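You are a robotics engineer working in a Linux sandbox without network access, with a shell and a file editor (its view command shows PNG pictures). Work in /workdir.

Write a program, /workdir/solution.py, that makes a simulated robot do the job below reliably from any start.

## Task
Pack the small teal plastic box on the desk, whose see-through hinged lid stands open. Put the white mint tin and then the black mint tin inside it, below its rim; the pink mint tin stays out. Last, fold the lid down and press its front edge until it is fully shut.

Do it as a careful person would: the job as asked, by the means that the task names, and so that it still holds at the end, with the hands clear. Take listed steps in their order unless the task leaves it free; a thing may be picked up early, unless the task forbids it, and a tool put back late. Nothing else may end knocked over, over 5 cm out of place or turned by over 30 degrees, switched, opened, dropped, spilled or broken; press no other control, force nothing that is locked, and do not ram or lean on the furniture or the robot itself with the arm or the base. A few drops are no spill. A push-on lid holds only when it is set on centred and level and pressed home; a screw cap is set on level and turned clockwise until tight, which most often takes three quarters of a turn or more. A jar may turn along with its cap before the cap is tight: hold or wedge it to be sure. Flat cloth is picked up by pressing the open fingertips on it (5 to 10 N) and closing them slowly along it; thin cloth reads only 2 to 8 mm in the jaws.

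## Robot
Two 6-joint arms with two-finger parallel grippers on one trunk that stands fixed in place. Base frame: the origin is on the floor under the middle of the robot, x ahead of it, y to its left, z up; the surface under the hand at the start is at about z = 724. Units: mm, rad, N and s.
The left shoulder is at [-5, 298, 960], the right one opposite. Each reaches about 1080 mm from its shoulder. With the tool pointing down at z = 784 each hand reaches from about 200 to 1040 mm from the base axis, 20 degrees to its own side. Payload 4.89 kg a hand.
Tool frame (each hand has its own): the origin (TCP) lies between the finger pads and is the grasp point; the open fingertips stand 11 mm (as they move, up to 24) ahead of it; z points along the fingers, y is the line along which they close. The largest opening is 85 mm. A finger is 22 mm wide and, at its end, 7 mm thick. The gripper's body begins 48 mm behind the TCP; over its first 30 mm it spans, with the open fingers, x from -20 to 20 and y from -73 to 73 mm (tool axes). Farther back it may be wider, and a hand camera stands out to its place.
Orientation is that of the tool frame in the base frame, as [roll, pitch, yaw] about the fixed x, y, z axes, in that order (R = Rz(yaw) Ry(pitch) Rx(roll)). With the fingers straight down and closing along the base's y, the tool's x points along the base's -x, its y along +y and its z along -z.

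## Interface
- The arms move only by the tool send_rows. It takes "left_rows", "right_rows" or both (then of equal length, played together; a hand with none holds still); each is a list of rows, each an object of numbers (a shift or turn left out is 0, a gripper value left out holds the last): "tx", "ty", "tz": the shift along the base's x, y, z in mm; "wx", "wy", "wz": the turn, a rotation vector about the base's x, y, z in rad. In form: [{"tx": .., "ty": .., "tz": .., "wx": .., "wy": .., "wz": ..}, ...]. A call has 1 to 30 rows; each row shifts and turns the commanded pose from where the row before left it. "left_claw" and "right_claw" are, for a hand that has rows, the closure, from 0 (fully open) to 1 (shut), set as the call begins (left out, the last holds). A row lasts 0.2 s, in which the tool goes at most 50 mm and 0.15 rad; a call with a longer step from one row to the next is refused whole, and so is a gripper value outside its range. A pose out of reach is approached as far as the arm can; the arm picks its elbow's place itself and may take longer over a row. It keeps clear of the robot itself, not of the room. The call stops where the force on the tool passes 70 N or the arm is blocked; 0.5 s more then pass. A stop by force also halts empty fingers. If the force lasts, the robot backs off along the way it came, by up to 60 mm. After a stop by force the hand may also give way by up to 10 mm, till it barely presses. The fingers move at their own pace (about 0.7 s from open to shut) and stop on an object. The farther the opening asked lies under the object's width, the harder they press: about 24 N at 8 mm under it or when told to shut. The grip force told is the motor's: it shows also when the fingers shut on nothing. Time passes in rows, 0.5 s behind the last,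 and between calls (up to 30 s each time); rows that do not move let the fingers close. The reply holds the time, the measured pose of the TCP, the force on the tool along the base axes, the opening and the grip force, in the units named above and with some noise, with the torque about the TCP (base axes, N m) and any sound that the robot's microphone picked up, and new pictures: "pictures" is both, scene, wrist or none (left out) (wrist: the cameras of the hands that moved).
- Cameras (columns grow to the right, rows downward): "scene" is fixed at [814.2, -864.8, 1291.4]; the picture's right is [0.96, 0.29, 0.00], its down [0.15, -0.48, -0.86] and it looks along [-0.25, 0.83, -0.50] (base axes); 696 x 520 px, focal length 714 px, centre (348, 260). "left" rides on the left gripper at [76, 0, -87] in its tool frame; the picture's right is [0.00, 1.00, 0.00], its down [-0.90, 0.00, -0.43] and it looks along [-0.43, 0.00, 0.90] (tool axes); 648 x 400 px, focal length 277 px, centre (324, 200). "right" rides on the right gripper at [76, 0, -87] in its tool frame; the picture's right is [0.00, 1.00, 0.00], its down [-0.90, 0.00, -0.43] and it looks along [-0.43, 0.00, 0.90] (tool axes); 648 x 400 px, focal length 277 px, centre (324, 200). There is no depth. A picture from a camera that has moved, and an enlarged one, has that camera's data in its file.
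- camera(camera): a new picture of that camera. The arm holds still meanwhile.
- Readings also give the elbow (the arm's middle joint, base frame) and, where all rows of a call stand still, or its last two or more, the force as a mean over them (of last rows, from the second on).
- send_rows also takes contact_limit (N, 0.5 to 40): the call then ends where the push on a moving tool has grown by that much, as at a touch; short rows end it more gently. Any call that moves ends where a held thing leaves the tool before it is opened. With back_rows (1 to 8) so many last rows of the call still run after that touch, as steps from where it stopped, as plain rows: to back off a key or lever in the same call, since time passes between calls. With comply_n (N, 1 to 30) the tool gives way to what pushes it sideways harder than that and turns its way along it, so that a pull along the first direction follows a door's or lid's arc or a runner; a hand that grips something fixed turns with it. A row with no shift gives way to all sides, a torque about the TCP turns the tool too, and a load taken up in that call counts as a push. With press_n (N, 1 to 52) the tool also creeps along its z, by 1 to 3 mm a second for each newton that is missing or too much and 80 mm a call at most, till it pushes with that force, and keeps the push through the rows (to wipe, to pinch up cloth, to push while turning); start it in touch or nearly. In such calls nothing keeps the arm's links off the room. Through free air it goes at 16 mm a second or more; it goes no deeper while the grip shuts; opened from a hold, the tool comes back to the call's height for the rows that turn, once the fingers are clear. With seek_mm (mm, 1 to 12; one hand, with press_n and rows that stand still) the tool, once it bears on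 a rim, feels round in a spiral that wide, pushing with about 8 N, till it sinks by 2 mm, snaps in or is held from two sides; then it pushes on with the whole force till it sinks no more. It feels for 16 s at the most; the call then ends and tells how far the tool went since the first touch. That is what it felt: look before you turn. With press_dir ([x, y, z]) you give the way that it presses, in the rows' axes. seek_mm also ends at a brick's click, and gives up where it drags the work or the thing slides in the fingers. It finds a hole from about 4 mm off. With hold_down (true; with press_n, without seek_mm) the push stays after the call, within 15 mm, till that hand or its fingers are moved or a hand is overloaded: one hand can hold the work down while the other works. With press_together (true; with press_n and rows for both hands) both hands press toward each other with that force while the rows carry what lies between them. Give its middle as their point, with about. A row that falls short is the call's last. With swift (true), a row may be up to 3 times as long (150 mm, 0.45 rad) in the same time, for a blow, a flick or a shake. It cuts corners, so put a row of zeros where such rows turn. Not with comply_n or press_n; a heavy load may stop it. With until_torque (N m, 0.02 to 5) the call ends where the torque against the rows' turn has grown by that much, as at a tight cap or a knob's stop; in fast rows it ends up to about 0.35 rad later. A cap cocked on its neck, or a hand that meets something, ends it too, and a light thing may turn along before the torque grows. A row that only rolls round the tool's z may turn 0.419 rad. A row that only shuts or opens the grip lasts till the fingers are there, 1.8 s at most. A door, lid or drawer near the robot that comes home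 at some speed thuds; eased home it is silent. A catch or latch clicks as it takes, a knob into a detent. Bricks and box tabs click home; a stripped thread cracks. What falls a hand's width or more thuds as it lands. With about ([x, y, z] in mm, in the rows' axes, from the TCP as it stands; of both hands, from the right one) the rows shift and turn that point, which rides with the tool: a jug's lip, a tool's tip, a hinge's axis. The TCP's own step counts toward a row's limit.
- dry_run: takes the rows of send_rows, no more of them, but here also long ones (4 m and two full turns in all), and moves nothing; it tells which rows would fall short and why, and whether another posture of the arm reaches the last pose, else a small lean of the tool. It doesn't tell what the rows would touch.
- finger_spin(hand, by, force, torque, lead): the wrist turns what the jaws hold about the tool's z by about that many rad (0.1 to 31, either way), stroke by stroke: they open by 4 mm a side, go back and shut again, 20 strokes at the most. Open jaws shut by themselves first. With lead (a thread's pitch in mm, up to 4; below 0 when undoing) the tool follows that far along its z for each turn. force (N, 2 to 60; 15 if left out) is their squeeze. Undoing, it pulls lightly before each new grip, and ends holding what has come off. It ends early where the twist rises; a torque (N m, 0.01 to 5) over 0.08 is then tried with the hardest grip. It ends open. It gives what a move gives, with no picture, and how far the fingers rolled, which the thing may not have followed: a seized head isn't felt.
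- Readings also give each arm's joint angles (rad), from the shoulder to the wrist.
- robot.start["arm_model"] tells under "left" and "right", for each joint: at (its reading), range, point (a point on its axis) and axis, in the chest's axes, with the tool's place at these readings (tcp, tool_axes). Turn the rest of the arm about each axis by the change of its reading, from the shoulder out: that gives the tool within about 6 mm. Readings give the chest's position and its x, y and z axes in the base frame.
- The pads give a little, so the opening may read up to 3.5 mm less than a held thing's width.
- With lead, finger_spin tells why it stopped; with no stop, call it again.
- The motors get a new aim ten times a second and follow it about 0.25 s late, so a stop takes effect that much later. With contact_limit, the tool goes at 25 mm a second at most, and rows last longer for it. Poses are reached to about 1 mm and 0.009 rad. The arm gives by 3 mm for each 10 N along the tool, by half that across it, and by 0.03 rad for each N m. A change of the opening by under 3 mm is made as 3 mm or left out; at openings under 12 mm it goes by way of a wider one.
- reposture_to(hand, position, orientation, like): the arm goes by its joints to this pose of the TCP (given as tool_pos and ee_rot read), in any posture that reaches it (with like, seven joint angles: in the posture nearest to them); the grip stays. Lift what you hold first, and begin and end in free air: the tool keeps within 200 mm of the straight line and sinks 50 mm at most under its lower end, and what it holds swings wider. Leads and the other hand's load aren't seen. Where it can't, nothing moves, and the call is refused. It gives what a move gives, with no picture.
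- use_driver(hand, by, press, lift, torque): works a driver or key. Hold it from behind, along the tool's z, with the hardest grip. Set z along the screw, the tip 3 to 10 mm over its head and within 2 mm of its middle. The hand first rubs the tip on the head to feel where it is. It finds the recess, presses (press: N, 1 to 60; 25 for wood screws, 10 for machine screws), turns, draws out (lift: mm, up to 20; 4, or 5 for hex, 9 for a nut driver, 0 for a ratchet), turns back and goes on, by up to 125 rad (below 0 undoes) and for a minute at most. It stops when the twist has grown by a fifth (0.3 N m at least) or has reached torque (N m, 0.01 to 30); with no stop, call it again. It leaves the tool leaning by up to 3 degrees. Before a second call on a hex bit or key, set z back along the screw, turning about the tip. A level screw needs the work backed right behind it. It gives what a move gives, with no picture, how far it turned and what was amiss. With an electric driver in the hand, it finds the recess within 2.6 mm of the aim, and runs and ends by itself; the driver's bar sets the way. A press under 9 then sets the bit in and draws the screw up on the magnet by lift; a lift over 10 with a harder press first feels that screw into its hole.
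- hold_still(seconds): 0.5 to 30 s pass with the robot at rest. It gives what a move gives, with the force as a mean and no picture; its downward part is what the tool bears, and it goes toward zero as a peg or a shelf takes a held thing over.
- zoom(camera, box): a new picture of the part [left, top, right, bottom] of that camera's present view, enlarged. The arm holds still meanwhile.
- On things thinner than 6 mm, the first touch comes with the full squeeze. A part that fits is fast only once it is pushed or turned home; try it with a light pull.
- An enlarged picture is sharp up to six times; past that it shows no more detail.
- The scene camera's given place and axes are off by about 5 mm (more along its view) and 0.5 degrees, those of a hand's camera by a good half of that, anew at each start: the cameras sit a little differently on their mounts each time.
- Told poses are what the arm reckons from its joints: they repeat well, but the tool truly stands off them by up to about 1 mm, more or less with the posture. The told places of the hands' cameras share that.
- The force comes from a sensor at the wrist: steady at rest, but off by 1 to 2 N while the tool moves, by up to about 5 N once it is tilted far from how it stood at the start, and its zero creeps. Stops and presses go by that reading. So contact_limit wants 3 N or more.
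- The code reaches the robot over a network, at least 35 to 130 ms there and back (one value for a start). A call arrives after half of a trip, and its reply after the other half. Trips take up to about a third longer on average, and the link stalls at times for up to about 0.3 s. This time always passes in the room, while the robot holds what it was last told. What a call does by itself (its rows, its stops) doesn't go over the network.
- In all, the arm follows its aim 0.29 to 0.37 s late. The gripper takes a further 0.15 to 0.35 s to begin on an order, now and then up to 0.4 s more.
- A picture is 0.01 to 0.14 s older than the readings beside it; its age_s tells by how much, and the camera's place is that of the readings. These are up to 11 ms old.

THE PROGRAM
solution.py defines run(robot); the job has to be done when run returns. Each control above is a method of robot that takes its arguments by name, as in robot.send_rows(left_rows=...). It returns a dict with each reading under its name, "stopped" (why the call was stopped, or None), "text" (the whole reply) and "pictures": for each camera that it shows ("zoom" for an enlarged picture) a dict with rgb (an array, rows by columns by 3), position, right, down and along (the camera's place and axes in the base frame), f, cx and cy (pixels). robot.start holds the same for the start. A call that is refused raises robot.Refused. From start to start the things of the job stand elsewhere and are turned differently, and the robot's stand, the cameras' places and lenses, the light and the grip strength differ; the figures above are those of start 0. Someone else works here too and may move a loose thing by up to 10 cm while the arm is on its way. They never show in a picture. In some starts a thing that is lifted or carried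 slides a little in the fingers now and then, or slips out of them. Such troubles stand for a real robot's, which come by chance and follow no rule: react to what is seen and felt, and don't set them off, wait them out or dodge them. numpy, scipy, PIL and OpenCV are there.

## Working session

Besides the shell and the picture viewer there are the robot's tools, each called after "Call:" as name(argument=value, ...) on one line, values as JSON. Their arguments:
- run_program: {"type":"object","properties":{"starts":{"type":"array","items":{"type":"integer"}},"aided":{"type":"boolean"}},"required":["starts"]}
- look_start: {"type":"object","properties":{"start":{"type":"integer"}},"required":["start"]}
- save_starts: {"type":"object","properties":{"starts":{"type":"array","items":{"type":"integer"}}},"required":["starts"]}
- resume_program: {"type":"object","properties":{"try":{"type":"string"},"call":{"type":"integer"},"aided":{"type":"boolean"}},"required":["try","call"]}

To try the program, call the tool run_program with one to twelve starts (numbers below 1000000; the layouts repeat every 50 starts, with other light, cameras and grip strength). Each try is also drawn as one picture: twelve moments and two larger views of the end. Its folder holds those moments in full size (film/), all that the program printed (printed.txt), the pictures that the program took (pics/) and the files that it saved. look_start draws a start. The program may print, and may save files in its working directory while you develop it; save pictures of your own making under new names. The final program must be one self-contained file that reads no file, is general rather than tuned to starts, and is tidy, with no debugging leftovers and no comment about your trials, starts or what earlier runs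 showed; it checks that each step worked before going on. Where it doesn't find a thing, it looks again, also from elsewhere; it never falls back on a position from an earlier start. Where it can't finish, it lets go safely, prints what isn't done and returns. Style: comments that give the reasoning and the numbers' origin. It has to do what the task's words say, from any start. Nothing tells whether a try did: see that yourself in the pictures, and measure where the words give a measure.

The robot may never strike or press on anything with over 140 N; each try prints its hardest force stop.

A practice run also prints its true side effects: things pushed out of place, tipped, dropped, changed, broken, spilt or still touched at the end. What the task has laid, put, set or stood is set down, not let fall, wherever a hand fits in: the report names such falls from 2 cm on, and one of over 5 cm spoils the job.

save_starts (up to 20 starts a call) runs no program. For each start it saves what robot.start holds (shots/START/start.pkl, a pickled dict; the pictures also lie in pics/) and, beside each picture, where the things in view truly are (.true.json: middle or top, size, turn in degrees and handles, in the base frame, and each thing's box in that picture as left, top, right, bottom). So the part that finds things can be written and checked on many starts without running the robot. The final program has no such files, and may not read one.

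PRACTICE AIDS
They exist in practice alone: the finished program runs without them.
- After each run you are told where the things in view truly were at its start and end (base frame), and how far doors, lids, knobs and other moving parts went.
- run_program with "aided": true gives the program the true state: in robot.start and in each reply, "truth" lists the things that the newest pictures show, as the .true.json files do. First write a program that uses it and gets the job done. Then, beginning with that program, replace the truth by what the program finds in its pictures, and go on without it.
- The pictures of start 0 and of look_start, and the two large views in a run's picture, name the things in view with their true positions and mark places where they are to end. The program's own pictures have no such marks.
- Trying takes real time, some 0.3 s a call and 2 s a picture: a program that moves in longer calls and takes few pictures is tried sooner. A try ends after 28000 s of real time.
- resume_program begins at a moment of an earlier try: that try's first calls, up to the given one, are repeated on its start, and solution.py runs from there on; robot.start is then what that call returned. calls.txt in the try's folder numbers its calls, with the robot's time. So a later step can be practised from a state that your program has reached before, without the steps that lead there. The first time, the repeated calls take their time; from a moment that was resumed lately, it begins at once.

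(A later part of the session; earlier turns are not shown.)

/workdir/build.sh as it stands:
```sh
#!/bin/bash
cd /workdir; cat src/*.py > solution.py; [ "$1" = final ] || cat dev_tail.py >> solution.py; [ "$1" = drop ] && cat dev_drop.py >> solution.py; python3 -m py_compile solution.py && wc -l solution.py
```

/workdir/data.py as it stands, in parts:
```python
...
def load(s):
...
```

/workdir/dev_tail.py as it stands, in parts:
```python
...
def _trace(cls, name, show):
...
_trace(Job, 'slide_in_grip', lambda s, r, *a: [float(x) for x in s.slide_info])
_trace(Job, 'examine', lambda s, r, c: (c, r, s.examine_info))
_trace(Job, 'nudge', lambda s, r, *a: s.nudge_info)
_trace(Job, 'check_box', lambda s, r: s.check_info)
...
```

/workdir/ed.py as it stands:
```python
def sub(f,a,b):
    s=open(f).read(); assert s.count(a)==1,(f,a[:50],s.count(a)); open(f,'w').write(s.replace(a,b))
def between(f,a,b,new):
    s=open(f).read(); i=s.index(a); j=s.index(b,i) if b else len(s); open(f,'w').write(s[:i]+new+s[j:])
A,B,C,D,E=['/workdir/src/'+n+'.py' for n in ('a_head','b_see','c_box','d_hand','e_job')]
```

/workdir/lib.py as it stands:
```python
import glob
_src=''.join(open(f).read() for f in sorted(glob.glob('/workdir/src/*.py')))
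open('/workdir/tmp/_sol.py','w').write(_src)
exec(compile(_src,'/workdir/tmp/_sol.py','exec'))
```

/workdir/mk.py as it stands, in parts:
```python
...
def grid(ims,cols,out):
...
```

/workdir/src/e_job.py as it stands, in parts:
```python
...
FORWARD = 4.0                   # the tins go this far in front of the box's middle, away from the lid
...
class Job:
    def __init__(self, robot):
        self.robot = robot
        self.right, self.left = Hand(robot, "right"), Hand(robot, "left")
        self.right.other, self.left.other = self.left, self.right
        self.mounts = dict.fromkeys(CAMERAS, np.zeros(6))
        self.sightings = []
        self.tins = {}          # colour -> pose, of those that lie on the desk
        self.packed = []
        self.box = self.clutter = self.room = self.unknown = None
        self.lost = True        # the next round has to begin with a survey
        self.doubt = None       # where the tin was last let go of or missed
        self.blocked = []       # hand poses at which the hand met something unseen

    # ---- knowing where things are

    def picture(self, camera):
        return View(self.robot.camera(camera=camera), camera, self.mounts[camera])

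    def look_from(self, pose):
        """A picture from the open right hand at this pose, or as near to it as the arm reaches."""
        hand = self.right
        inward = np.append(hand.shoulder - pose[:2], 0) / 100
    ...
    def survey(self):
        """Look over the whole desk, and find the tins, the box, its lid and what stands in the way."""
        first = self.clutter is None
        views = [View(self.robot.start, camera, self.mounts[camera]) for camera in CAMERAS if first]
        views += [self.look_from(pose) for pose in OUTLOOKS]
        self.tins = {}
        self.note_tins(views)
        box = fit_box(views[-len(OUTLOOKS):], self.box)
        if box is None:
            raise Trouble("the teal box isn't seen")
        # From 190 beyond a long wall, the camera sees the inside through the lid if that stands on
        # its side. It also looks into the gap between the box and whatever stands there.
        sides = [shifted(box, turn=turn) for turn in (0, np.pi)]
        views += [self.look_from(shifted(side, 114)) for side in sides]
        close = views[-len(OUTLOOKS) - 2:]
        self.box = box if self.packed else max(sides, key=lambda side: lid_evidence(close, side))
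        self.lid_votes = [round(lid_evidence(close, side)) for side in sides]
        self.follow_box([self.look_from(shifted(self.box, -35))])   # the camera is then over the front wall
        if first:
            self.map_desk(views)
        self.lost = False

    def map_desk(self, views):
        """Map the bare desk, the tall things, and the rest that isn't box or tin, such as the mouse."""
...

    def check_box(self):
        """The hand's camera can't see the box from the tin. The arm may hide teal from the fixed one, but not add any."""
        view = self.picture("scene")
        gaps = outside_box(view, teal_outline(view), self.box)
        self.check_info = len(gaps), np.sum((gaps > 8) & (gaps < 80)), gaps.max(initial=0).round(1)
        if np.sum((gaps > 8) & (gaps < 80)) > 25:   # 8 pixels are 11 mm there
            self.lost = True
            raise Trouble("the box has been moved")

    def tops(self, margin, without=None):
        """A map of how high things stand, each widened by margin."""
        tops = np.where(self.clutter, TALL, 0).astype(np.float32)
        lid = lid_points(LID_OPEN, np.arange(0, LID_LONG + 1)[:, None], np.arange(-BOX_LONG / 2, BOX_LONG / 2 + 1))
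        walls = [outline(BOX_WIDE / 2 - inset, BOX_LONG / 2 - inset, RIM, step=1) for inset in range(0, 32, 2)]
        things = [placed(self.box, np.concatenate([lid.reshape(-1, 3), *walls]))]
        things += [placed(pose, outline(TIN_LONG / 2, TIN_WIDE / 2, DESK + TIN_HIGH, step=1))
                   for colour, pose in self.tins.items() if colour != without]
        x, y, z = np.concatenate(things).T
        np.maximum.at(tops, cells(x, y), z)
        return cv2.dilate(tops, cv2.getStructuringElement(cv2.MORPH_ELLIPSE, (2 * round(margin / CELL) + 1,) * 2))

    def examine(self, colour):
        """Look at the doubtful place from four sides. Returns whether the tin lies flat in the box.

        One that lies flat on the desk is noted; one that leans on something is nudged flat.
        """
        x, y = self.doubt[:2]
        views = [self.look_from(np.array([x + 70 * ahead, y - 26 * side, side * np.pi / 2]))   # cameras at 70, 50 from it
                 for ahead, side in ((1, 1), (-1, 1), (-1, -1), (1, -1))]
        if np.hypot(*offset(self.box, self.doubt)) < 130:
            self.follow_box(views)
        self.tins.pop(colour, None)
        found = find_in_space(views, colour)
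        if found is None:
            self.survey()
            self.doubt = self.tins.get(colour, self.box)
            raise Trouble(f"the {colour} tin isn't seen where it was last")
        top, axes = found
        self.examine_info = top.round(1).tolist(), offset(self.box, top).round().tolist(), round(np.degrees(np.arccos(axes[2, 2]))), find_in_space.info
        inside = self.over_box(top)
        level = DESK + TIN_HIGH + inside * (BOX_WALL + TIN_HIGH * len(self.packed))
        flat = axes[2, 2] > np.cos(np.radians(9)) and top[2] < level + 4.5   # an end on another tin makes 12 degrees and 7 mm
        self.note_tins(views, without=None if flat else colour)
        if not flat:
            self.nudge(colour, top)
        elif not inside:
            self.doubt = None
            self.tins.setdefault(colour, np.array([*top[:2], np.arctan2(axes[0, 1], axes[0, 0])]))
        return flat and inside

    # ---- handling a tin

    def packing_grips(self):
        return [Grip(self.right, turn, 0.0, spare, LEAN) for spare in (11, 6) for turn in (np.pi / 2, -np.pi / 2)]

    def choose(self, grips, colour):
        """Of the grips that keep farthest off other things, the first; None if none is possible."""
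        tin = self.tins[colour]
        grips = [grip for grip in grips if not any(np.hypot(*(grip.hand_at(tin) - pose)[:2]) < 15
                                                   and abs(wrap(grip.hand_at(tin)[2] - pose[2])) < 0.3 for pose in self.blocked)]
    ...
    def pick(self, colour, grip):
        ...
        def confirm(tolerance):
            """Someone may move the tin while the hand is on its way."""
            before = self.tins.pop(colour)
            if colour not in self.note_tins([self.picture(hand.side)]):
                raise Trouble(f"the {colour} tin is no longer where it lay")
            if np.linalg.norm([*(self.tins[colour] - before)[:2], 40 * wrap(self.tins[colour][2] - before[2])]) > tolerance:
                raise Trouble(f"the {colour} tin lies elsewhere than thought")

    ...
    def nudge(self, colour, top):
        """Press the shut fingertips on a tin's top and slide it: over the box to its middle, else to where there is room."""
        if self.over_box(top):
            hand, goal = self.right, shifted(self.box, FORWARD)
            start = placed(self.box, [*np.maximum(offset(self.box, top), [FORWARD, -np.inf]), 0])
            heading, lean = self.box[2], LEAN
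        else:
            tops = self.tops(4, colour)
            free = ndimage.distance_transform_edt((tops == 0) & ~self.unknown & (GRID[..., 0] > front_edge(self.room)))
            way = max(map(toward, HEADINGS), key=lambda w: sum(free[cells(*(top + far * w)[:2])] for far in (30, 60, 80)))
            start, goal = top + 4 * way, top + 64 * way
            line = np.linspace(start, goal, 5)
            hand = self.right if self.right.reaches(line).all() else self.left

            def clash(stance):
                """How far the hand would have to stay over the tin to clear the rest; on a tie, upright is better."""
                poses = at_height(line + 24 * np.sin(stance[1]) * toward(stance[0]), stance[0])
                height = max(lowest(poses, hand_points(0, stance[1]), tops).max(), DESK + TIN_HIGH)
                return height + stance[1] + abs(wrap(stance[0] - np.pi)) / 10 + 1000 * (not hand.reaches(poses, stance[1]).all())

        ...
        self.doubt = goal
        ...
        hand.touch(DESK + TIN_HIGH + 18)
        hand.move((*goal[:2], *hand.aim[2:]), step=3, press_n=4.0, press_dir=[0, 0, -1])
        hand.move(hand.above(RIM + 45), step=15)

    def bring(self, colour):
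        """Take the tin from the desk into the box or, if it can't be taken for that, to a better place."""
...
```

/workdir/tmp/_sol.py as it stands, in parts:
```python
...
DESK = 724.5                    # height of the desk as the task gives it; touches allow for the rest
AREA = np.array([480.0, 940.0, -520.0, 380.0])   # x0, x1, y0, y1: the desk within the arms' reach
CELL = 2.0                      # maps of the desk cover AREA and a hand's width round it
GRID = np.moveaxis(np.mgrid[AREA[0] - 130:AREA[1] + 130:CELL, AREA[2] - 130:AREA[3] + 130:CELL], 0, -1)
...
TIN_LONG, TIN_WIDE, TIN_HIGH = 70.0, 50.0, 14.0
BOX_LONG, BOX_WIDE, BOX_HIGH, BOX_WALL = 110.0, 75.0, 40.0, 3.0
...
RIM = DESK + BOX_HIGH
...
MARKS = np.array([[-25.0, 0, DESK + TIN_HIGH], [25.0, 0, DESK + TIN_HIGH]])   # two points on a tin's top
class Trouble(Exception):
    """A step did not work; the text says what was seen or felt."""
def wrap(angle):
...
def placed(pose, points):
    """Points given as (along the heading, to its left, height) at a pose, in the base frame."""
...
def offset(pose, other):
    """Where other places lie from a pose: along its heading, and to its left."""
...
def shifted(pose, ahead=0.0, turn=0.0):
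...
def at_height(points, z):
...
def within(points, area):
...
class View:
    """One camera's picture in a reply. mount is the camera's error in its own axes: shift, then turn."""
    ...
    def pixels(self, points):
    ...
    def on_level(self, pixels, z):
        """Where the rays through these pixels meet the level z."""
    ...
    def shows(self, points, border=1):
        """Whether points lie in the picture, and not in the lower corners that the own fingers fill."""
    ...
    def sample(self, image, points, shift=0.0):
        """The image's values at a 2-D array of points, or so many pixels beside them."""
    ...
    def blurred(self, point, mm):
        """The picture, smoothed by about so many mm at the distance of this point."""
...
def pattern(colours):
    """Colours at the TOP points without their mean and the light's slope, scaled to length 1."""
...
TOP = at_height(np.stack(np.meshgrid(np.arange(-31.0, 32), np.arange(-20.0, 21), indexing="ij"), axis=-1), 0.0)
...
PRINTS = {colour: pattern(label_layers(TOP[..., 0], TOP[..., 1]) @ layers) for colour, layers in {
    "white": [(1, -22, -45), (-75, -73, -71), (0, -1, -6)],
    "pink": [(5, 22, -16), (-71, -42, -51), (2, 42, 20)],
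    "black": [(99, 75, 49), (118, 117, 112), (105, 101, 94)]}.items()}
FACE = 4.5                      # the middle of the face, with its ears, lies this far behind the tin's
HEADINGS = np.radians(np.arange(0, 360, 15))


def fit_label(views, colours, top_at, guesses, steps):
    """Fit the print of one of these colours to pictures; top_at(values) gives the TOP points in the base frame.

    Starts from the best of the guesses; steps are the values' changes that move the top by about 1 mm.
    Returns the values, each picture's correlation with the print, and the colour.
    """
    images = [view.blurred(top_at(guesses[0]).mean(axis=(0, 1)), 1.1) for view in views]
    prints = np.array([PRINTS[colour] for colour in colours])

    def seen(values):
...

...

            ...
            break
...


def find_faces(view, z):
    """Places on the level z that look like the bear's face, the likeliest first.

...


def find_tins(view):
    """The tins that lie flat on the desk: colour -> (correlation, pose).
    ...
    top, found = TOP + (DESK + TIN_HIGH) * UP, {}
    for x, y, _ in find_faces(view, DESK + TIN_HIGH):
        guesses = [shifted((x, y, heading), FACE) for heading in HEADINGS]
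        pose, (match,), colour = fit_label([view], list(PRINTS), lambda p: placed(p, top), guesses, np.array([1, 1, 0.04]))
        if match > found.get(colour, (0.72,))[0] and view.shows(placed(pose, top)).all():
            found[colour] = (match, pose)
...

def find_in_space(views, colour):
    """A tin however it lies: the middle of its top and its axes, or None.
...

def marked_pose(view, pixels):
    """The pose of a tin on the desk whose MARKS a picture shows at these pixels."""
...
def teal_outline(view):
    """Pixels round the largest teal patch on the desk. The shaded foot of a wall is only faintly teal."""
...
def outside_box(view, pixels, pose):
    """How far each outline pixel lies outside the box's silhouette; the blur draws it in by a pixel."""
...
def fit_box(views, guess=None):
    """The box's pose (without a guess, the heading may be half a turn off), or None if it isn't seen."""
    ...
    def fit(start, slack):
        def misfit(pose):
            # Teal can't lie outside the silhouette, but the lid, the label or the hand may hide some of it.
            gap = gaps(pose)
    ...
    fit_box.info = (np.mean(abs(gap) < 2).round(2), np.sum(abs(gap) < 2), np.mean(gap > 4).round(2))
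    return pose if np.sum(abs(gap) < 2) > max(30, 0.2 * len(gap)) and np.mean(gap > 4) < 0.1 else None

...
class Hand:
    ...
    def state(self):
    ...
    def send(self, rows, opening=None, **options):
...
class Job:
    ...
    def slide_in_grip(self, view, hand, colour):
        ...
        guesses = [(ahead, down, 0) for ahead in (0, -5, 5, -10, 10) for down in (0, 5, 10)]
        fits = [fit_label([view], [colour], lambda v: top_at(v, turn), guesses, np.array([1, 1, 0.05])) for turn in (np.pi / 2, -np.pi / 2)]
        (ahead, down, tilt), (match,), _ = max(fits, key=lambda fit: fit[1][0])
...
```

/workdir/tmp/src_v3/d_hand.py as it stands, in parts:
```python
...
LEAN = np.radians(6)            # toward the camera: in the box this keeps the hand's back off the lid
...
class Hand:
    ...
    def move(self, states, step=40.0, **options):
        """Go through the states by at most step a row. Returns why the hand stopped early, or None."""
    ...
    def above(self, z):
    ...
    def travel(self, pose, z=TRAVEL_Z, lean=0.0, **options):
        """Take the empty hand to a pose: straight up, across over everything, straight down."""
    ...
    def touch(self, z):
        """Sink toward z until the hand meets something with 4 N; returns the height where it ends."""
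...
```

View /workdir/tmp/a.png

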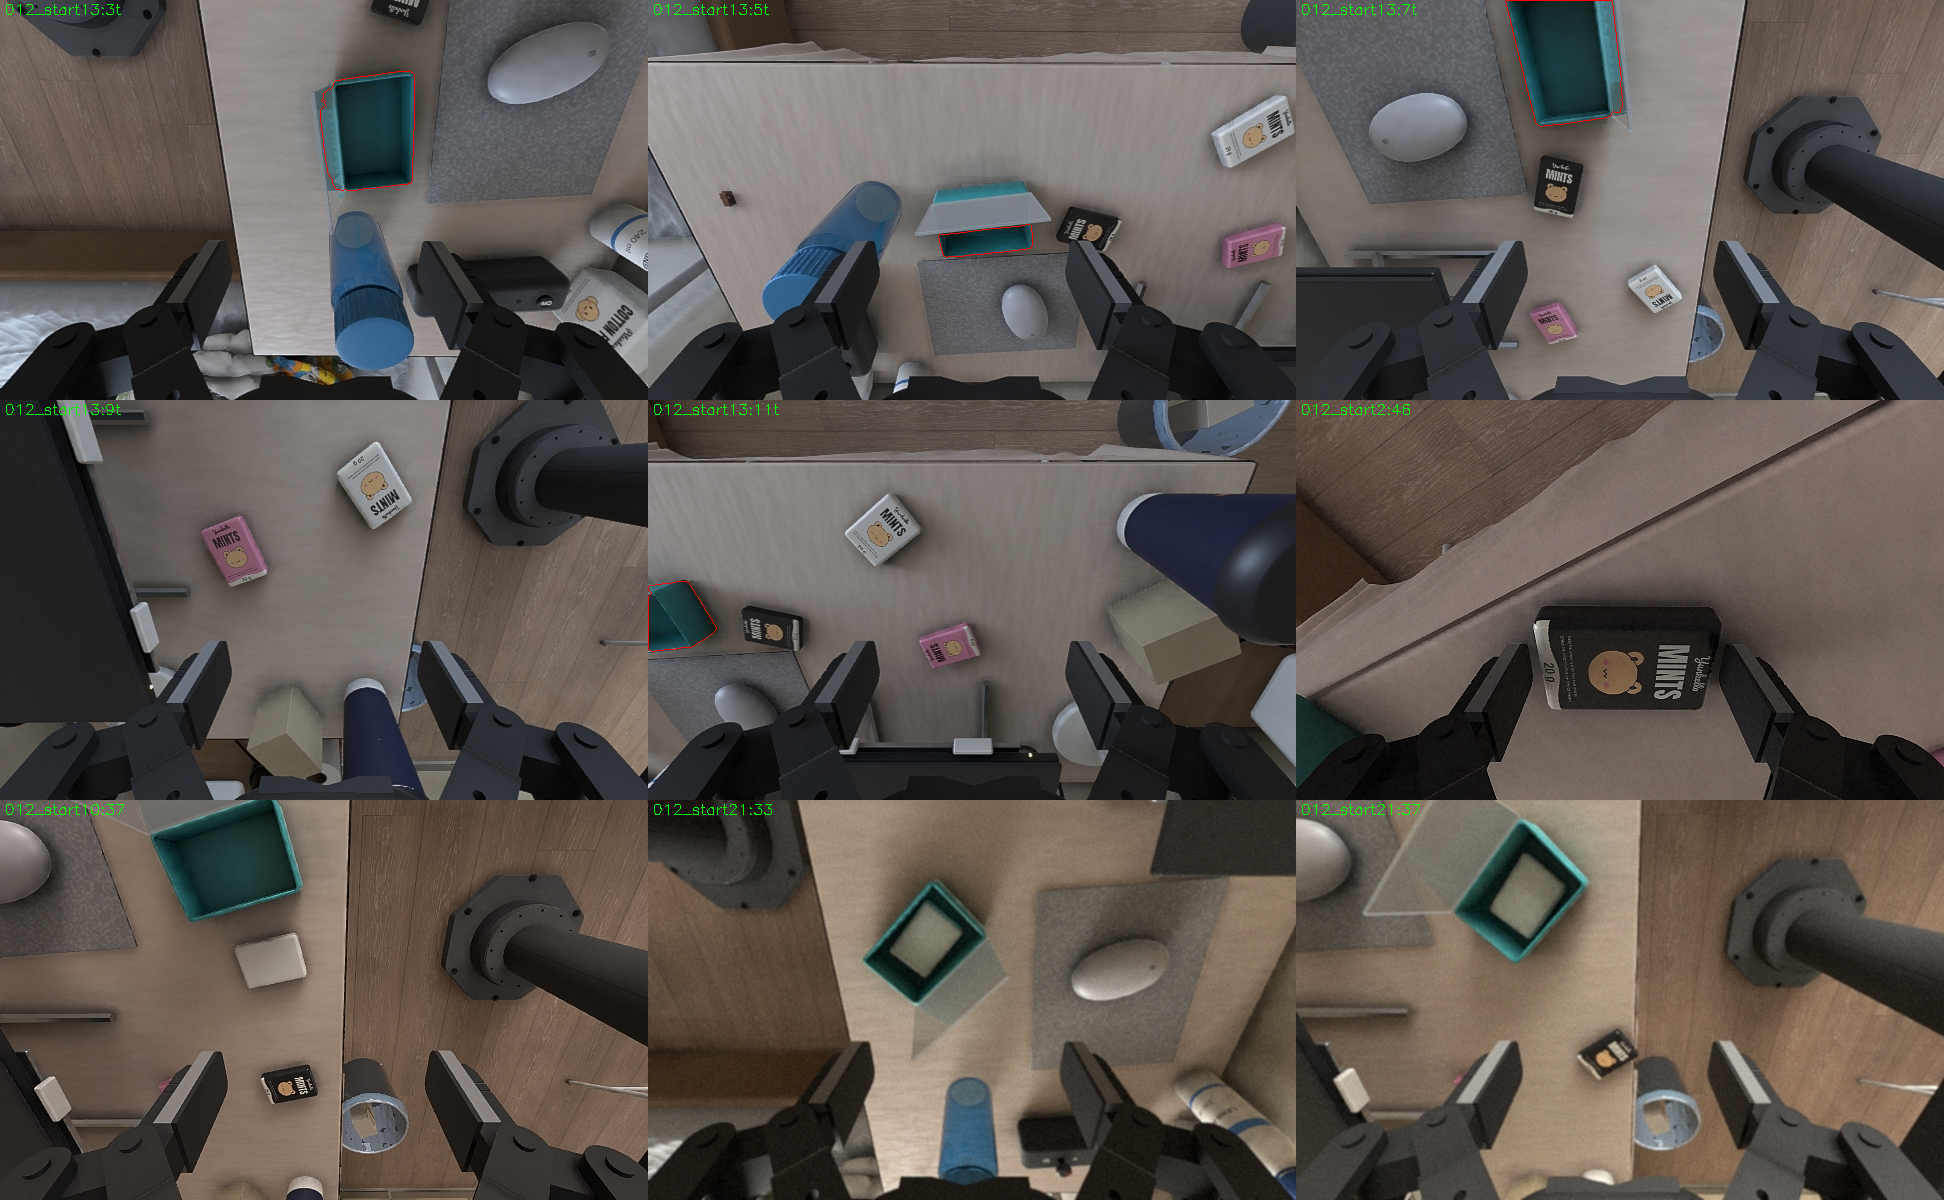

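```bash
cd /workdir && python3 - <<'EOF'
from ed import *
between(B,'FACE = 4.5 ','    """Fit the print of one','''FACE = 4.5                      # the middle of the face, with its ears, lies this far behind the tin's
# A tin that has tumbled shows its plain underside. That is known by its outline, with 6 of the surroundings.
ROUND_TOP = TOP * [41 / 31, 31 / 20, 0]
PALE = pattern(np.clip(0.5 + np.min([TIN_LONG / 2, TIN_WIDE / 2] - abs(ROUND_TOP[..., :2]), axis=-1) / 4, 0, 1)[..., None] * np.ones(3))
UNDERSIDES = {"white": PALE, "black": -PALE}
HEADINGS = np.radians(np.arange(0, 360, 15))


def fit_print(views, prints, top_at, guesses, steps):
''')
sub(B,"Fit the print of one of these colours to pictures; top_at(values) gives the TOP points in the base frame.","Fit one of these prints to pictures; top_at(values) gives its points in the base frame.")
sub(B,"    prints = np.array([PRINTS[colour] for colour in colours])\n","    colours, prints = list(prints), np.array(list(prints.values()))\n")
between(B,'def find_faces','def find_tins','''def find_spots(view, z, tone=(0, 1, -1), size=11):
    """Round spots of this radius on the level z that have more of a tone (RGB) than their surroundings.

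    The likeliest come first. The bear's face is such a spot: it is yellower than any of the tins.
    """
    level = at_height(GRID, z)
    flat = view.sample(view.blurred(view.on_level(view.middle, z), 1.2), level) @ np.float32(tone)
    radius = CELL * np.hypot(*np.mgrid[-size:size + 1, -size:size + 1])
    disc = (radius <= 1.5 * size + 2.5).astype(np.float32)
    spot = np.clip(0.5 + (size - radius) / 3, 0, 1)
    spot = (spot - np.average(spot, weights=disc)) * disc
    spread = cv2.filter2D(flat ** 2, -1, disc) - cv2.filter2D(flat, -1, disc) ** 2 / disc.sum()
    # The added 9 a pixel stands for the grain: it keeps the bare desk from scoring.
    score = cv2.filter2D(flat, -1, spot / np.linalg.norm(spot)) / np.sqrt(abs(spread) + 9 * disc.sum())
    peaks = np.argwhere((score == ndimage.maximum_filter(score, 9)) & (score > 0.5)
                        & view.shows(level, 8) & within(level, AREA))
    return [level[i, j] for i, j in sorted(peaks, key=lambda p: -score[tuple(p)])[:8]]


''')
sub(B,"for x, y, _ in find_faces(view, DESK + TIN_HIGH):","for x, y, _ in find_spots(view, DESK + TIN_HIGH):")
sub(B,"fit_label([view], list(PRINTS), lambda p","fit_print([view], PRINTS, lambda p")
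sub(B,"view.shows(placed(pose, top)).all()","view.shows(placed(pose, MARKS), 10).all()")
between(B,'def find_in_space','def marked_pose','''def find_in_space(views, colour, upside_down):
    """A tin however it is tilted: the middle of its upper face and its axes, or None.

    One picture finds the print or the underside; the others then settle how far away it is and which way it tilts.
    """
    points, prints, spot = TOP + [FACE, 0, 0], PRINTS, ()
    if upside_down:
        points, prints, spot = ROUND_TOP, UNDERSIDES, (np.full(3, 1 / 3 if colour == "white" else -1 / 3), 32)

    def top_at(values):   # the place of the spot, then heading, pitch and roll
        return points @ Rotation.from_euler("ZYX", values[3:]).as_matrix().T + values[:3]

    steps = np.array([1, 1, 1.5, 0.04, 0.06, 0.08])
    tilts = [(0, 0)] + [np.radians(angle) * axis for angle in (-70, -50, -25, 25, 50, 70) for axis in np.eye(2)]
    fits = []
    for view in views:
        for place in find_spots(view, DESK + 25, *spot)[:4]:
            guesses = [(*place, heading, *tilt) for heading in HEADINGS for tilt in tilts]
            values, (match,), seen = fit_print([view], prints, top_at, guesses, steps)
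            if seen == colour and match > 0.7:
                guesses = [(*view.on_level(view.pixels(values[:3]), DESK + height), values[3], *tilt)
                           for height in range(14, 57, 6) for tilt in (values[4:], *tilts)]
                fits.append(fit_print(views, {colour: prints[colour]}, top_at, guesses, steps))
    find_in_space.fits = fits
    values, matches, _ = max(fits, key=lambda fit: np.sum(fit[1] ** 3), default=(None, np.zeros(1), None))
    find_in_space.info = matches.round(2).tolist()
    if matches.max() < 0.75:
        return None
    return top_at(values).mean(axis=(0, 1)), Rotation.from_euler("ZYX", values[3:]).as_matrix().T


''')
sub(E,"fit_label([view], [colour], lambda","fit_print([view], {colour: PRINTS[colour]}, lambda")
EOF
cat > t26.py <<'EOF'
from lib import *; import pickle,time,sys
np.set_printoptions(suppress=True)
for a in sys.argv[1:]:
    r,n,c=a.split(':'); R=pickle.load(open(f'runs/{r}/rec.pkl','rb')); rec=dict(R['rec']); ns=[k for k in rec if k!='start' and k>=int(n)][:4]
    views=[View(rec[n],'right',R['mounts']['right']) for n in ns]
    print(a,[(t['centre'],t.get('yaw'),t.get('tilt')) for t in rec[ns[0]]['truth'] if 'mint' in t['name']][:2])
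    t=time.time(); f=find_in_space(views,c,True)
    for v,m,_ in sorted(find_in_space.fits,key=lambda f:-np.sum(f[1]**3))[:4]: print('   ',v[:3].round(1),np.degrees(wrap(v[3:])).round(),m.round(2))
    print('  ',round(time.time()-t,1))
EOF
python3 t26.py 012_start10:33:white 012_start21:33:white 012_start10:33:black 012_start21:33:black 012_start16:47:white 012_start16:47:black 012_start2:33:white 012_start2:33:black
```

```text
012_start10:33:white [([733.0, -152.0, 732.0], 102.0, 180), ([723.0, 27.0, 732.0], 104.0, 0)]
   0.8
012_start21:33:white [([714.0, -168.0, 736.0], 140.0, 180), ([635.0, 33.0, 732.0], 126.0, 0)]
   1.4
012_start10:33:black [([733.0, -152.0, 732.0], 102.0, 180), ([723.0, 27.0, 732.0], 104.0, 0)]
   1.2
012_start21:33:black [([714.0, -168.0, 736.0], 140.0, 180), ([635.0, 33.0, 732.0], 126.0, 0)]
   0.9
012_start16:47:white [([778.0, -199.0, 753.0], 13.0, 32), ([762.0, -51.0, 732.0], -9.0, 0)]
   0.9
012_start16:47:black [([778.0, -199.0, 753.0], 13.0, 32), ([762.0, -51.0, 732.0], -9.0, 0)]
   1.1
012_start2:33:white [([630.0, -231.0, 736.0], 0.0, 0), ([645.0, -29.0, 732.0], -29.0, 0)]
   0.7
012_start2:33:black [([630.0, -231.0, 736.0], 0.0, 0), ([645.0, -29.0, 732.0], -29.0, 0)]
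   0.7
```

```bash
cd /workdir && cat > t27.py <<'EOF'
from lib import *; import pickle,time,sys; from mk import grid
np.set_printoptions(suppress=True); ims=[]
for r,n,p in (('012_start10',33,(733,-152,738.5,np.radians(102),0,0)),('012_start21',33,(714,-168,742,np.radians(140),0,0))):
    R=pickle.load(open(f'runs/{r}/rec.pkl','rb')); rec=dict(R['rec']); ns=[k for k in rec if k!='start' and k>=int(n)][:4]
    views=[View(rec[n],'right',R['mounts']['right']) for n in ns]
    top_at=lambda v: ROUND_TOP @ Rotation.from_euler("ZYX", v[3:]).as_matrix().T + v[:3]
    print(fit_print(views,{'white':PALE},top_at,[np.array(p)],np.array([1, 1, 1.5, 0.04, 0.06, 0.08])))
    for v in views:
        print([s.round() for s in find_spots(v,DESK+25,np.full(3,1/3),32)])
        ims.append(cv2.resize(v.sample(v.rgb,top_at(np.array(p)))[...,::-1].astype(np.uint8),(248,328)))
grid(ims,8,'tmp/a.png')
EOF
python3 t27.py
```

```text
(array([ 741.9990174 , -148.43391672,  737.75756162,    1.8089715 ,
          0.49767611,    0.0697352 ]), array([0.20197683, 0.16873691, 0.24143605, 0.30735682]), 'white')
[array([ 876., -410.,  750.]), array([ 692., -322.,  750.])]
[array([ 910., -130.,  750.])]
[array([ 924., -140.,  750.]), array([606., 118., 750.])]
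[array([ 932., -140.,  750.]), array([694.,  66., 750.])]
(array([ 718.08760866, -158.33306846,  744.69877854,    2.45267471,
         -0.45646842,   -0.03011555]), array([0.21780381, 0.31202902, 0.24938786, 0.17334943]), 'white')
[array([ 826., -358.,  750.]), array([ 714., -162.,  750.]), array([ 916., -216.,  750.]), array([ 644., -122.,  750.])]
[array([ 710., -162.,  750.]), array([ 914., -216.,  750.]), array([ 632., -124.,  750.])]
[array([ 710., -164.,  750.]), array([554., 176., 750.]), array([638., 262., 750.]), array([ 630., -122.,  750.])]
[array([ 914., -212.,  750.]), array([904., 282., 750.]), array([ 644., -224.,  750.]), array([644., 256., 750.]), array([ 644., -138.,  750.]), array([ 714., -166.,  750.])]
```

View /workdir/tmp/a.png

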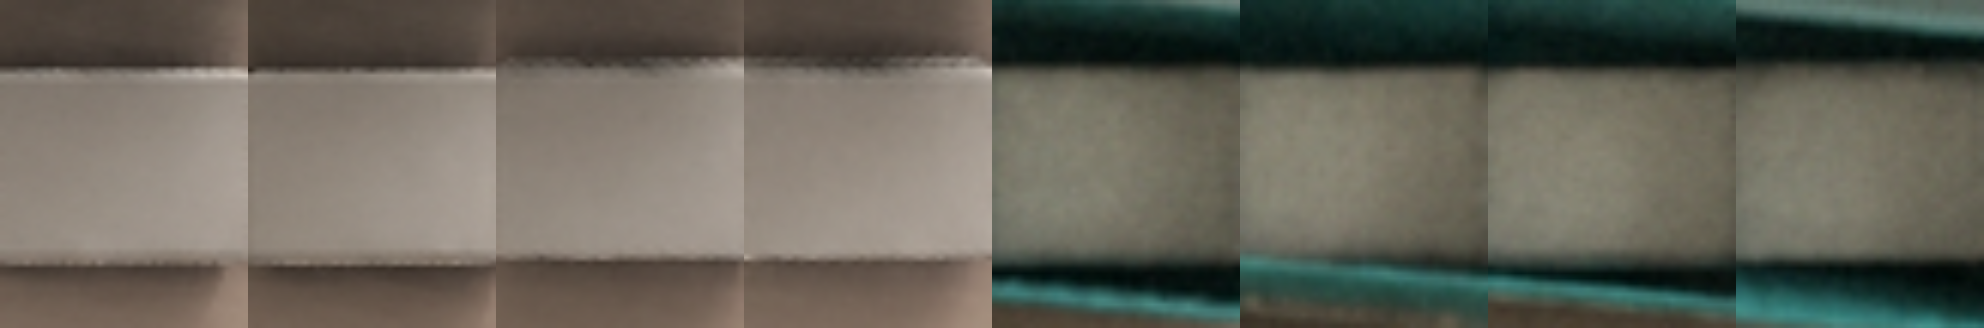

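```bash
cd /workdir && python3 - <<'EOF'
from ed import *
sub(B,"[..., None] * np.ones(3))","[..., None] * [0.7, 0.85, 1])")
sub(B,"(np.full(3, 1 / 3 if colour == \"white\" else -1 / 3), 32)","((0, 0, 1 if colour == \"white\" else -1), 32)")
EOF
sed -i 's/np.radians(102)/np.radians(12)/; s/np.radians(140)/np.radians(50)/; s/np.full(3,1\/3)/(0,0,1)/' t27.py; python3 t27.py; python3 t26.py 012_start10:33:white 012_start21:33:white 012_start10:33:black 012_start21:33:black 012_start16:47:white 012_start16:47:black 012_start2:33:white 012_start2:33:black
```

```text
(array([ 731.73640692, -151.7263576 ,  734.70414329,    0.22544867,
         -0.03010169,   -0.09607312]), array([0.31936508, 0.31632942, 0.31857653, 0.31918209]), 'white')
[array([ 874., -408.,  750.]), array([ 694., -322.,  750.]), array([ 736., -154.,  750.])]
[array([ 728., -154.,  750.]), array([ 910., -128.,  750.])]
[array([608., 118., 750.]), array([ 726., -156.,  750.]), array([ 922., -140.,  750.]), array([ 682., -290.,  750.])]
[]
(array([ 714.85198275, -168.40094258,  740.60634842,    0.86686462,
          0.04869114,    0.17911942]), array([0.32482186, 0.30450749, 0.32475468, 0.3187476 ]), 'white')
[array([ 712., -160.,  750.]), array([ 916., -216.,  750.]), array([ 826., -356.,  750.]), array([ 644., -118.,  750.])]
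[array([ 710., -162.,  750.]), array([ 914., -218.,  750.]), array([ 632., -124.,  750.])]
[array([ 708., -162.,  750.]), array([556., 174., 750.]), array([642., 264., 750.]), array([ 630., -122.,  750.]), array([546., 288., 750.])]
[array([ 914., -212.,  750.]), array([904., 282., 750.]), array([ 644., -222.,  750.]), array([644., 258., 750.])]
012_start10:33:white [([733.0, -152.0, 732.0], 102.0, 180), ([723.0, 27.0, 732.0], 104.0, 0)]
   1.0
012_start21:33:white [([714.0, -168.0, 736.0], 140.0, 180), ([635.0, 33.0, 732.0], 126.0, 0)]
   1.5
012_start10:33:black [([733.0, -152.0, 732.0], 102.0, 180), ([723.0, 27.0, 732.0], 104.0, 0)]
   1.3
012_start21:33:black [([714.0, -168.0, 736.0], 140.0, 180), ([635.0, 33.0, 732.0], 126.0, 0)]
   0.9
012_start16:47:white [([778.0, -199.0, 753.0], 13.0, 32), ([762.0, -51.0, 732.0], -9.0, 0)]
   0.7
012_start16:47:black [([778.0, -199.0, 753.0], 13.0, 32), ([762.0, -51.0, 732.0], -9.0, 0)]
   1.1
012_start2:33:white [([630.0, -231.0, 736.0], 0.0, 0), ([645.0, -29.0, 732.0], -29.0, 0)]
   0.8
012_start2:33:black [([630.0, -231.0, 736.0], 0.0, 0), ([645.0, -29.0, 732.0], -29.0, 0)]
   0.6
```

```bash
cd /workdir && python3 - <<'EOF'
from ed import *
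sub(B,"[0.7, 0.85, 1])","[70, 85, 100])")
EOF
python3 t26.py 012_start10:33:white 012_start21:33:white 012_start10:33:black 012_start21:33:black 012_start16:47:white 012_start16:47:black 012_start2:33:white 012_start2:33:black
```

```text
012_start10:33:white [([733.0, -152.0, 732.0], 102.0, 180), ([723.0, 27.0, 732.0], 104.0, 0)]
    [ 731.7 -151.7  734.6] [13. -2. -6.] [0.9  0.89 0.9  0.9 ]
    [ 731.7 -151.7  734.6] [-167.    2.    6.] [0.9  0.89 0.9  0.9 ]
    [ 731.7 -151.7  734.6] [13. -2. -6.] [0.9  0.89 0.9  0.9 ]
    [ 932.6 -139.6  746.8] [-0. -4. 42.] [0.67 0.6  0.68 0.71]
   1.5
012_start21:33:white [([714.0, -168.0, 736.0], 140.0, 180), ([635.0, 33.0, 732.0], 126.0, 0)]
    [ 714.9 -168.4  740.7] [50.  3. 11.] [0.92 0.86 0.92 0.9 ]
    [ 714.9 -168.5  740.7] [-130.   -2.  -11.] [0.92 0.86 0.92 0.9 ]
    [ 714.9 -168.4  740.7] [50.  3. 11.] [0.92 0.86 0.92 0.9 ]
    [ 913.3 -211.6  760.2] [-147.   35.  -19.] [0.69 0.68 0.51 0.7 ]
   2.5
012_start10:33:black [([733.0, -152.0, 732.0], 102.0, 180), ([723.0, 27.0, 732.0], 104.0, 0)]
    [ 729.7 -257.9  761.9] [-76.   1.  -2.] [0.81 0.76 0.7  0.76]
    [ 729.3 -256.7  765. ] [-75.   2.   4.] [0.81 0.76 0.68 0.75]
    [ 783.5 -244.4  758.8] [107.   1.  -5.] [0.65 0.69 0.71 0.64]
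    [ 784.1 -244.4  756.5] [-74.   1.  13.] [0.64 0.66 0.71 0.65]
   2.1
012_start21:33:black [([714.0, -168.0, 736.0], 140.0, 180), ([635.0, 33.0, 732.0], 126.0, 0)]
    [ 684.1 -200.8  748.2] [137.   3.  74.] [0.77 0.76 0.6  0.82]
    [ 893.2 -445.6  756.8] [ -5.   8. -75.] [0.85 0.19 0.   0.24]
   1.2
012_start16:47:white [([778.0, -199.0, 753.0], 13.0, 32), ([762.0, -51.0, 732.0], -9.0, 0)]
    [ 913.7 -213.9  759.8] [-157.   31.  -30.] [0.71 0.71 0.73 0.69]
    [ 912.6 -213.5  761.8] [ 24. -33.  30.] [0.71 0.71 0.73 0.67]
    [ 913.7 -216.1  763.5] [-162.   32.  -40.] [0.69 0.68 0.73 0.72]
    [ 832.8 -373.8  734.8] [ 70.  -6. -25.] [0.71 0.61 0.15 0.32]
   1.4
012_start16:47:black [([778.0, -199.0, 753.0], 13.0, 32), ([762.0, -51.0, 732.0], -9.0, 0)]
    [ 771.  -149.   757.3] [14.  9. -9.] [0.68 0.65 0.8  0.76]
    [ 771.5 -148.7  754.2] [12. -4. 42.] [0.7  0.78 0.76 0.65]
    [ 767.5 -157.8  778.8] [  6. -30.   7.] [0.7  0.6  0.65 0.66]
    [ 759.7 -155.9  751.2] [-74. -18. -25.] [0.62 0.58 0.65 0.67]
   2.3
012_start2:33:white [([630.0, -231.0, 736.0], 0.0, 0), ([645.0, -29.0, 732.0], -29.0, 0)]
    [ 908.1 -213.   763.3] [ 29. -51.  24.] [ 0.64  0.7  -0.08  0.73]
    [ 912.2 -212.5  759.7] [-153.   39.  -24.] [ 0.69  0.6  -0.11  0.73]
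    [ 719.6 -232.1  747.8] [-81.  20.  34.] [0.41 0.7  0.55 0.37]
   1.3
012_start2:33:black [([630.0, -231.0, 736.0], 0.0, 0), ([645.0, -29.0, 732.0], -29.0, 0)]
    [ 625.1 -278.1  758.4] [-1. -3. 23.] [0.84 0.87 0.59 0.56]
    [525.2  32.  731.5] [28. 17. 32.] [ 0.12 -0.06  0.75  0.37]
   1.0
```

```bash
cd /workdir && python3 - <<'EOF'
from ed import *
sub(B,'''    find_in_space.fits = fits
    values, matches, _ = max(fits, key=lambda fit: np.sum(fit[1] ** 3), default=(None, np.zeros(1), None))
    find_in_space.info = matches.round(2).tolist()
    if matches.max() < 0.75:
        return None
''','''    find_in_space.fits = fits
    values, matches, _ = max(fits, key=lambda fit: np.sum(fit[1] ** 3), default=(None, np.zeros(1), None))
    find_in_space.info = matches.round(2).tolist()
    # An outline is less telling than the print: the mouse and the box's dark inside match it by up to 0.78.
    if np.median(matches) < 0.82 if upside_down else matches.max() < 0.75:
        return None
''')
sub(C,"np.mean(gap > 4) < 0.1 else None","np.mean(gap > 4) < 0.3 else None")
sub(C,"# Teal can't lie outside the silhouette, but the lid, the label or the hand may hide some of it.","# The lid, a tin or the hand often hide teal; more seldom the lid mirrors some outside the silhouette.")
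between(E,"    def check_box(self):","    def tops(",'''    def stray_teal(self):
        """How many outline pixels the fixed camera shows over 8 (11 mm) outside the box's silhouette."""
        view = self.picture("scene")
        gaps = outside_box(view, teal_outline(view), self.box)
        return np.sum((gaps > 8) & (gaps < 80))

    def check_box(self):
        """The hand's camera can't see the box from a tin. The arm may hide teal from the fixed one, but not add any."""
        stray = self.stray_teal()
        self.check_info = stray, self.mirrored
        if stray > self.mirrored + 25:
            self.lost = True
            raise Trouble("the box has been moved")

''')
sub(E,'''        if first:
            self.map_desk(views)
''','''        self.mirrored = self.stray_teal()
        if first:
            self.map_desk(views)
''')
sub(E,'''        self.lost = True        # the next''','''        self.mirrored = 0       # how much teal the fixed camera sees mirrored in the lid
        self.tumbled = False    # the tin in work lies upside down
        self.lost = True        # the next''')
between(E,"        found = find_in_space(views, colour)","        top, axes = found",'''        found = find_in_space(views, colour, upside_down=False)
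        self.tumbled = found is None
        found = found or find_in_space(views, colour, upside_down=True)
        if found is None:
            if self.feels_packed():
                return True
            self.lost, self.doubt, self.tumbled = True, None, False
            raise Trouble(f"the {colour} tin isn't seen where it was last")
''')
sub(E,"        flat = axes[2, 2] > np.cos(np.radians(9)) and top[2] < level + 4.5   # an end on another tin makes 12 degrees and 7 mm\n",
'''        # An end on another tin makes 12 degrees and 7 mm. The print gives the tilt to 5 degrees, an outline to 12.
        flat = axes[2, 2] > np.cos(np.radians(16 if self.tumbled else 9)) and top[2] < level + 4.5
''')
sub(E,'''    # ---- handling a tin
''','''    def feels_packed(self):
        """Whether the fingertips find one more tin in the box; the black underside can't be seen in its dark inside."""
        hand = self.right
        level = DESK + BOX_WALL + TIN_HIGH * (len(self.packed) + 1) + 24   # the shut tips reach 24 below the TCP
        hand.travel(shifted(self.box, FORWARD), RIM + 55, LEAN, opening=0)
        return abs(hand.touch(level - 9) - level) < 4.5

    # ---- handling a tin
''')
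sub(E,'''            """Someone may move the tin while the hand is on its way."""
''','''            """Someone may move the tin while the hand is on its way. Without its print, only the grip tells."""
            if self.tumbled:
                return
''')
sub(E,'''        self.doubt = None
        for _ in range(16):
            try:
                if self.lost or (self.doubt is None and colour not in self.tins):
                    self.survey()
                if self.doubt is not None and self.examine(colour):
                    self.packed.append(colour)
                    return
                if self.doubt is None and colour in self.tins:
                    self.bring(colour)
''','''        self.doubt, self.tumbled = None, False
        for _ in range(16):
            try:
                if self.lost:
                    self.survey()
                if self.doubt is None and colour not in self.tins:
                    self.doubt = self.box   # nothing else can hide it or tip it over
                if self.doubt is not None and self.examine(colour):
                    self.packed.append(colour)
                    return
                if self.doubt is None:
                    self.bring(colour)
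''')
sub(E,'''            hand, goal = self.right, shifted(self.box, FORWARD)
            start = placed(self.box, [*np.maximum(offset(self.box, top), [FORWARD, -np.inf]), 0])
            heading, lean = self.box[2], LEAN
''','''            ahead, left = offset(self.box, top)
            way = -1.25 * np.array([ahead, left, 0])
            start = np.array([max(ahead, FORWARD), left, 0])   # farther back the hand would meet the lid
            start, goal = placed(self.box, [start, np.maximum(start + way, [-2, -30, 0])])
            hand, heading, lean = self.right, self.box[2], LEAN
''')
sub(E,'''        hand.move((*goal[:2], *hand.aim[2:]), step=3, press_n=4.0, press_dir=[0, 0, -1])
''','''        # The press follows a sinking tin at about 6 mm a second, so the slide is slow.
        hand.move(hand.above(hand.aim[3] - 3), press_n=6.0, press_dir=[0, 0, -1])
        hand.slide(goal)
''')
EOF
grep -n "def touch" -A5 src/d_hand.py; sed -n '/def nudge/,/def bring/p' src/e_job.py
```

```text
113:    def touch(self, z):
114-        """Sink toward z until the hand meets something with 4 N; returns the height where it ends."""
115-        self.move(self.above(z), 4.0, contact_limit=4.0)
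116-        return self.state()[3]
117-
118-    def park(self):
    def nudge(self, colour, top):
        """Press the shut fingertips on a tin's top and slide it: over the box to its middle, else to where there is room."""
        if self.over_box(top):
            ahead, left = offset(self.box, top)
            way = -1.25 * np.array([ahead, left, 0])
            start = np.array([max(ahead, FORWARD), left, 0])   # farther back the hand would meet the lid
            start, goal = placed(self.box, [start, np.maximum(start + way, [-2, -30, 0])])
            hand, heading, lean = self.right, self.box[2], LEAN
        else:
            tops = self.tops(4, colour)
            free = ndimage.distance_transform_edt((tops == 0) & ~self.unknown & (GRID[..., 0] > front_edge(self.room)))
            way = max(map(toward, HEADINGS), key=lambda w: sum(free[cells(*(top + far * w)[:2])] for far in (30, 60, 80)))
            start, goal = top + 4 * way, top + 64 * way
            line = np.linspace(start, goal, 5)
            hand = self.right if self.right.reaches(line).all() else self.left

            def clash(stance):
                """How far the hand would have to stay over the tin to clear the rest; on a tie, upright is better."""
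                poses = at_height(line + 24 * np.sin(stance[1]) * toward(stance[0]), stance[0])
                height = max(lowest(poses, hand_points(0, stance[1]), tops).max(), DESK + TIN_HIGH)
                return height + stance[1] + abs(wrap(stance[0] - np.pi)) / 10 + 1000 * (not hand.reaches(poses, stance[1]).all())

            heading, lean = min(product(HEADINGS, np.radians([0, 15, 30])), key=clash)
        start, goal = (hand.unwound(at_height(place + 24 * np.sin(lean) * toward(heading), heading)) for place in (start, goal))
        self.nudge_info = start.round(1).tolist(), goal.round(1).tolist(), round(np.degrees(lean))
        self.doubt = goal
        hand.travel(start, top[2] + 65, lean, opening=0)
        hand.touch(DESK + TIN_HIGH + 18)
        # The press follows a sinking tin at about 6 mm a second, so the slide is slow.
        hand.move(hand.above(hand.aim[3] - 3), press_n=6.0, press_dir=[0, 0, -1])
        hand.slide(goal)
        hand.move(hand.above(RIM + 45), step=15)

    def bring(self, colour):
```

```bash
cd /workdir && python3 - <<'EOF'
from ed import *
sub(E,'''        # The press follows a sinking tin at about 6 mm a second, so the slide is slow.
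        hand.move(hand.above(hand.aim[3] - 3), press_n=6.0, press_dir=[0, 0, -1])
        hand.slide(goal)
''','''        hand.drag(goal)
''')
sub(D,'''    def park(self):''','''    def drag(self, goal):
        """Press down with 6 N and slide to a place, slowly: the press follows a sinking thing at about 6 mm a second."""
        x, y = map(float, (goal - self.aim[:3])[:2] / 25)
        self.send([{}] * 5 + [{"tx": x, "ty": y}] * 25, press_n=6.0, press_dir=[0, 0, -1])
        self.aim = self.state()

    def park(self):''')
sub('dev_tail.py',"_trace(Job, 'nudge'","_trace(Job, 'feels_packed', lambda s, r: r)\n_trace(Job, 'nudge'")
sub('dev_tail.py',"(c, r, s.examine_info))","(c, bool(r), s.tumbled, s.examine_info))")
EOF
cat > t28.py <<'EOF'
from lib import *; import pickle,glob
# rough box fit from the six outlooks
for f in sorted(glob.glob('runs/01[12]*/rec.pkl')):
    R=pickle.load(open(f,'rb')); recs=R['rec'][1:7]; vs=[View(r,'right',R['mounts']['right']) for n,r in recs]
    t=[t for n,r in recs for t in r['truth'] if t['name']=='buttons box'][-1]
    p=fit_box(vs); print(f[5:-8],None if p is None else ((p[:2]-t['centre'][:2]).round(1),round(np.degrees(wrap(2*(p[2]-np.radians(t['yaw']+90)))/2),1)),[float(x) for x in fit_box.info])
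EOF
python3 t28.py; ./build.sh drop
```

```text
011_start12 (array([0.4, 0.4]), np.float64(0.1)) [0.67, 369.0, 0.0]
011_start17 (array([ 1.4, -0.8]), np.float64(-0.6)) [0.87, 456.0, 0.0]
011_start31 (array([-0. , -1.6]), np.float64(-1.0)) [0.66, 355.0, 0.01]
011_start33 (array([ 0.3, -1.1]), np.float64(-0.4)) [0.82, 418.0, 0.0]
011_start37 (array([-0.3, -0.3]), np.float64(0.2)) [0.74, 320.0, 0.0]
011_start39 (array([-0. , -0.2]), np.float64(-0.2)) [0.8, 369.0, 0.0]
011_start53 (array([0.4, 1. ]), np.float64(-0.5)) [0.91, 498.0, 0.0]
011_start8 (array([ 0.1, -0.5]), np.float64(-0.3)) [0.71, 312.0, 0.0]
012_start10 (array([-0.1, -0.3]), np.float64(-0.7)) [0.83, 473.0, 0.04]
012_start13 (array([-2.9,  0.1]), np.float64(-0.7)) [0.48, 237.0, 0.15]
012_start16 (array([ 0.3, -0.6]), np.float64(-0.1)) [0.67, 353.0, 0.0]
012_start2 (array([-0.8, -0.2]), np.float64(0.1)) [0.73, 418.0, 0.0]
012_start21 (array([ 0.5, -0.4]), np.float64(0.2)) [0.68, 330.0, 0.04]
012_start6 (array([-0.1, -0. ]), np.float64(-0.4)) [0.64, 366.0, 0.0]
1181 solution.py
```

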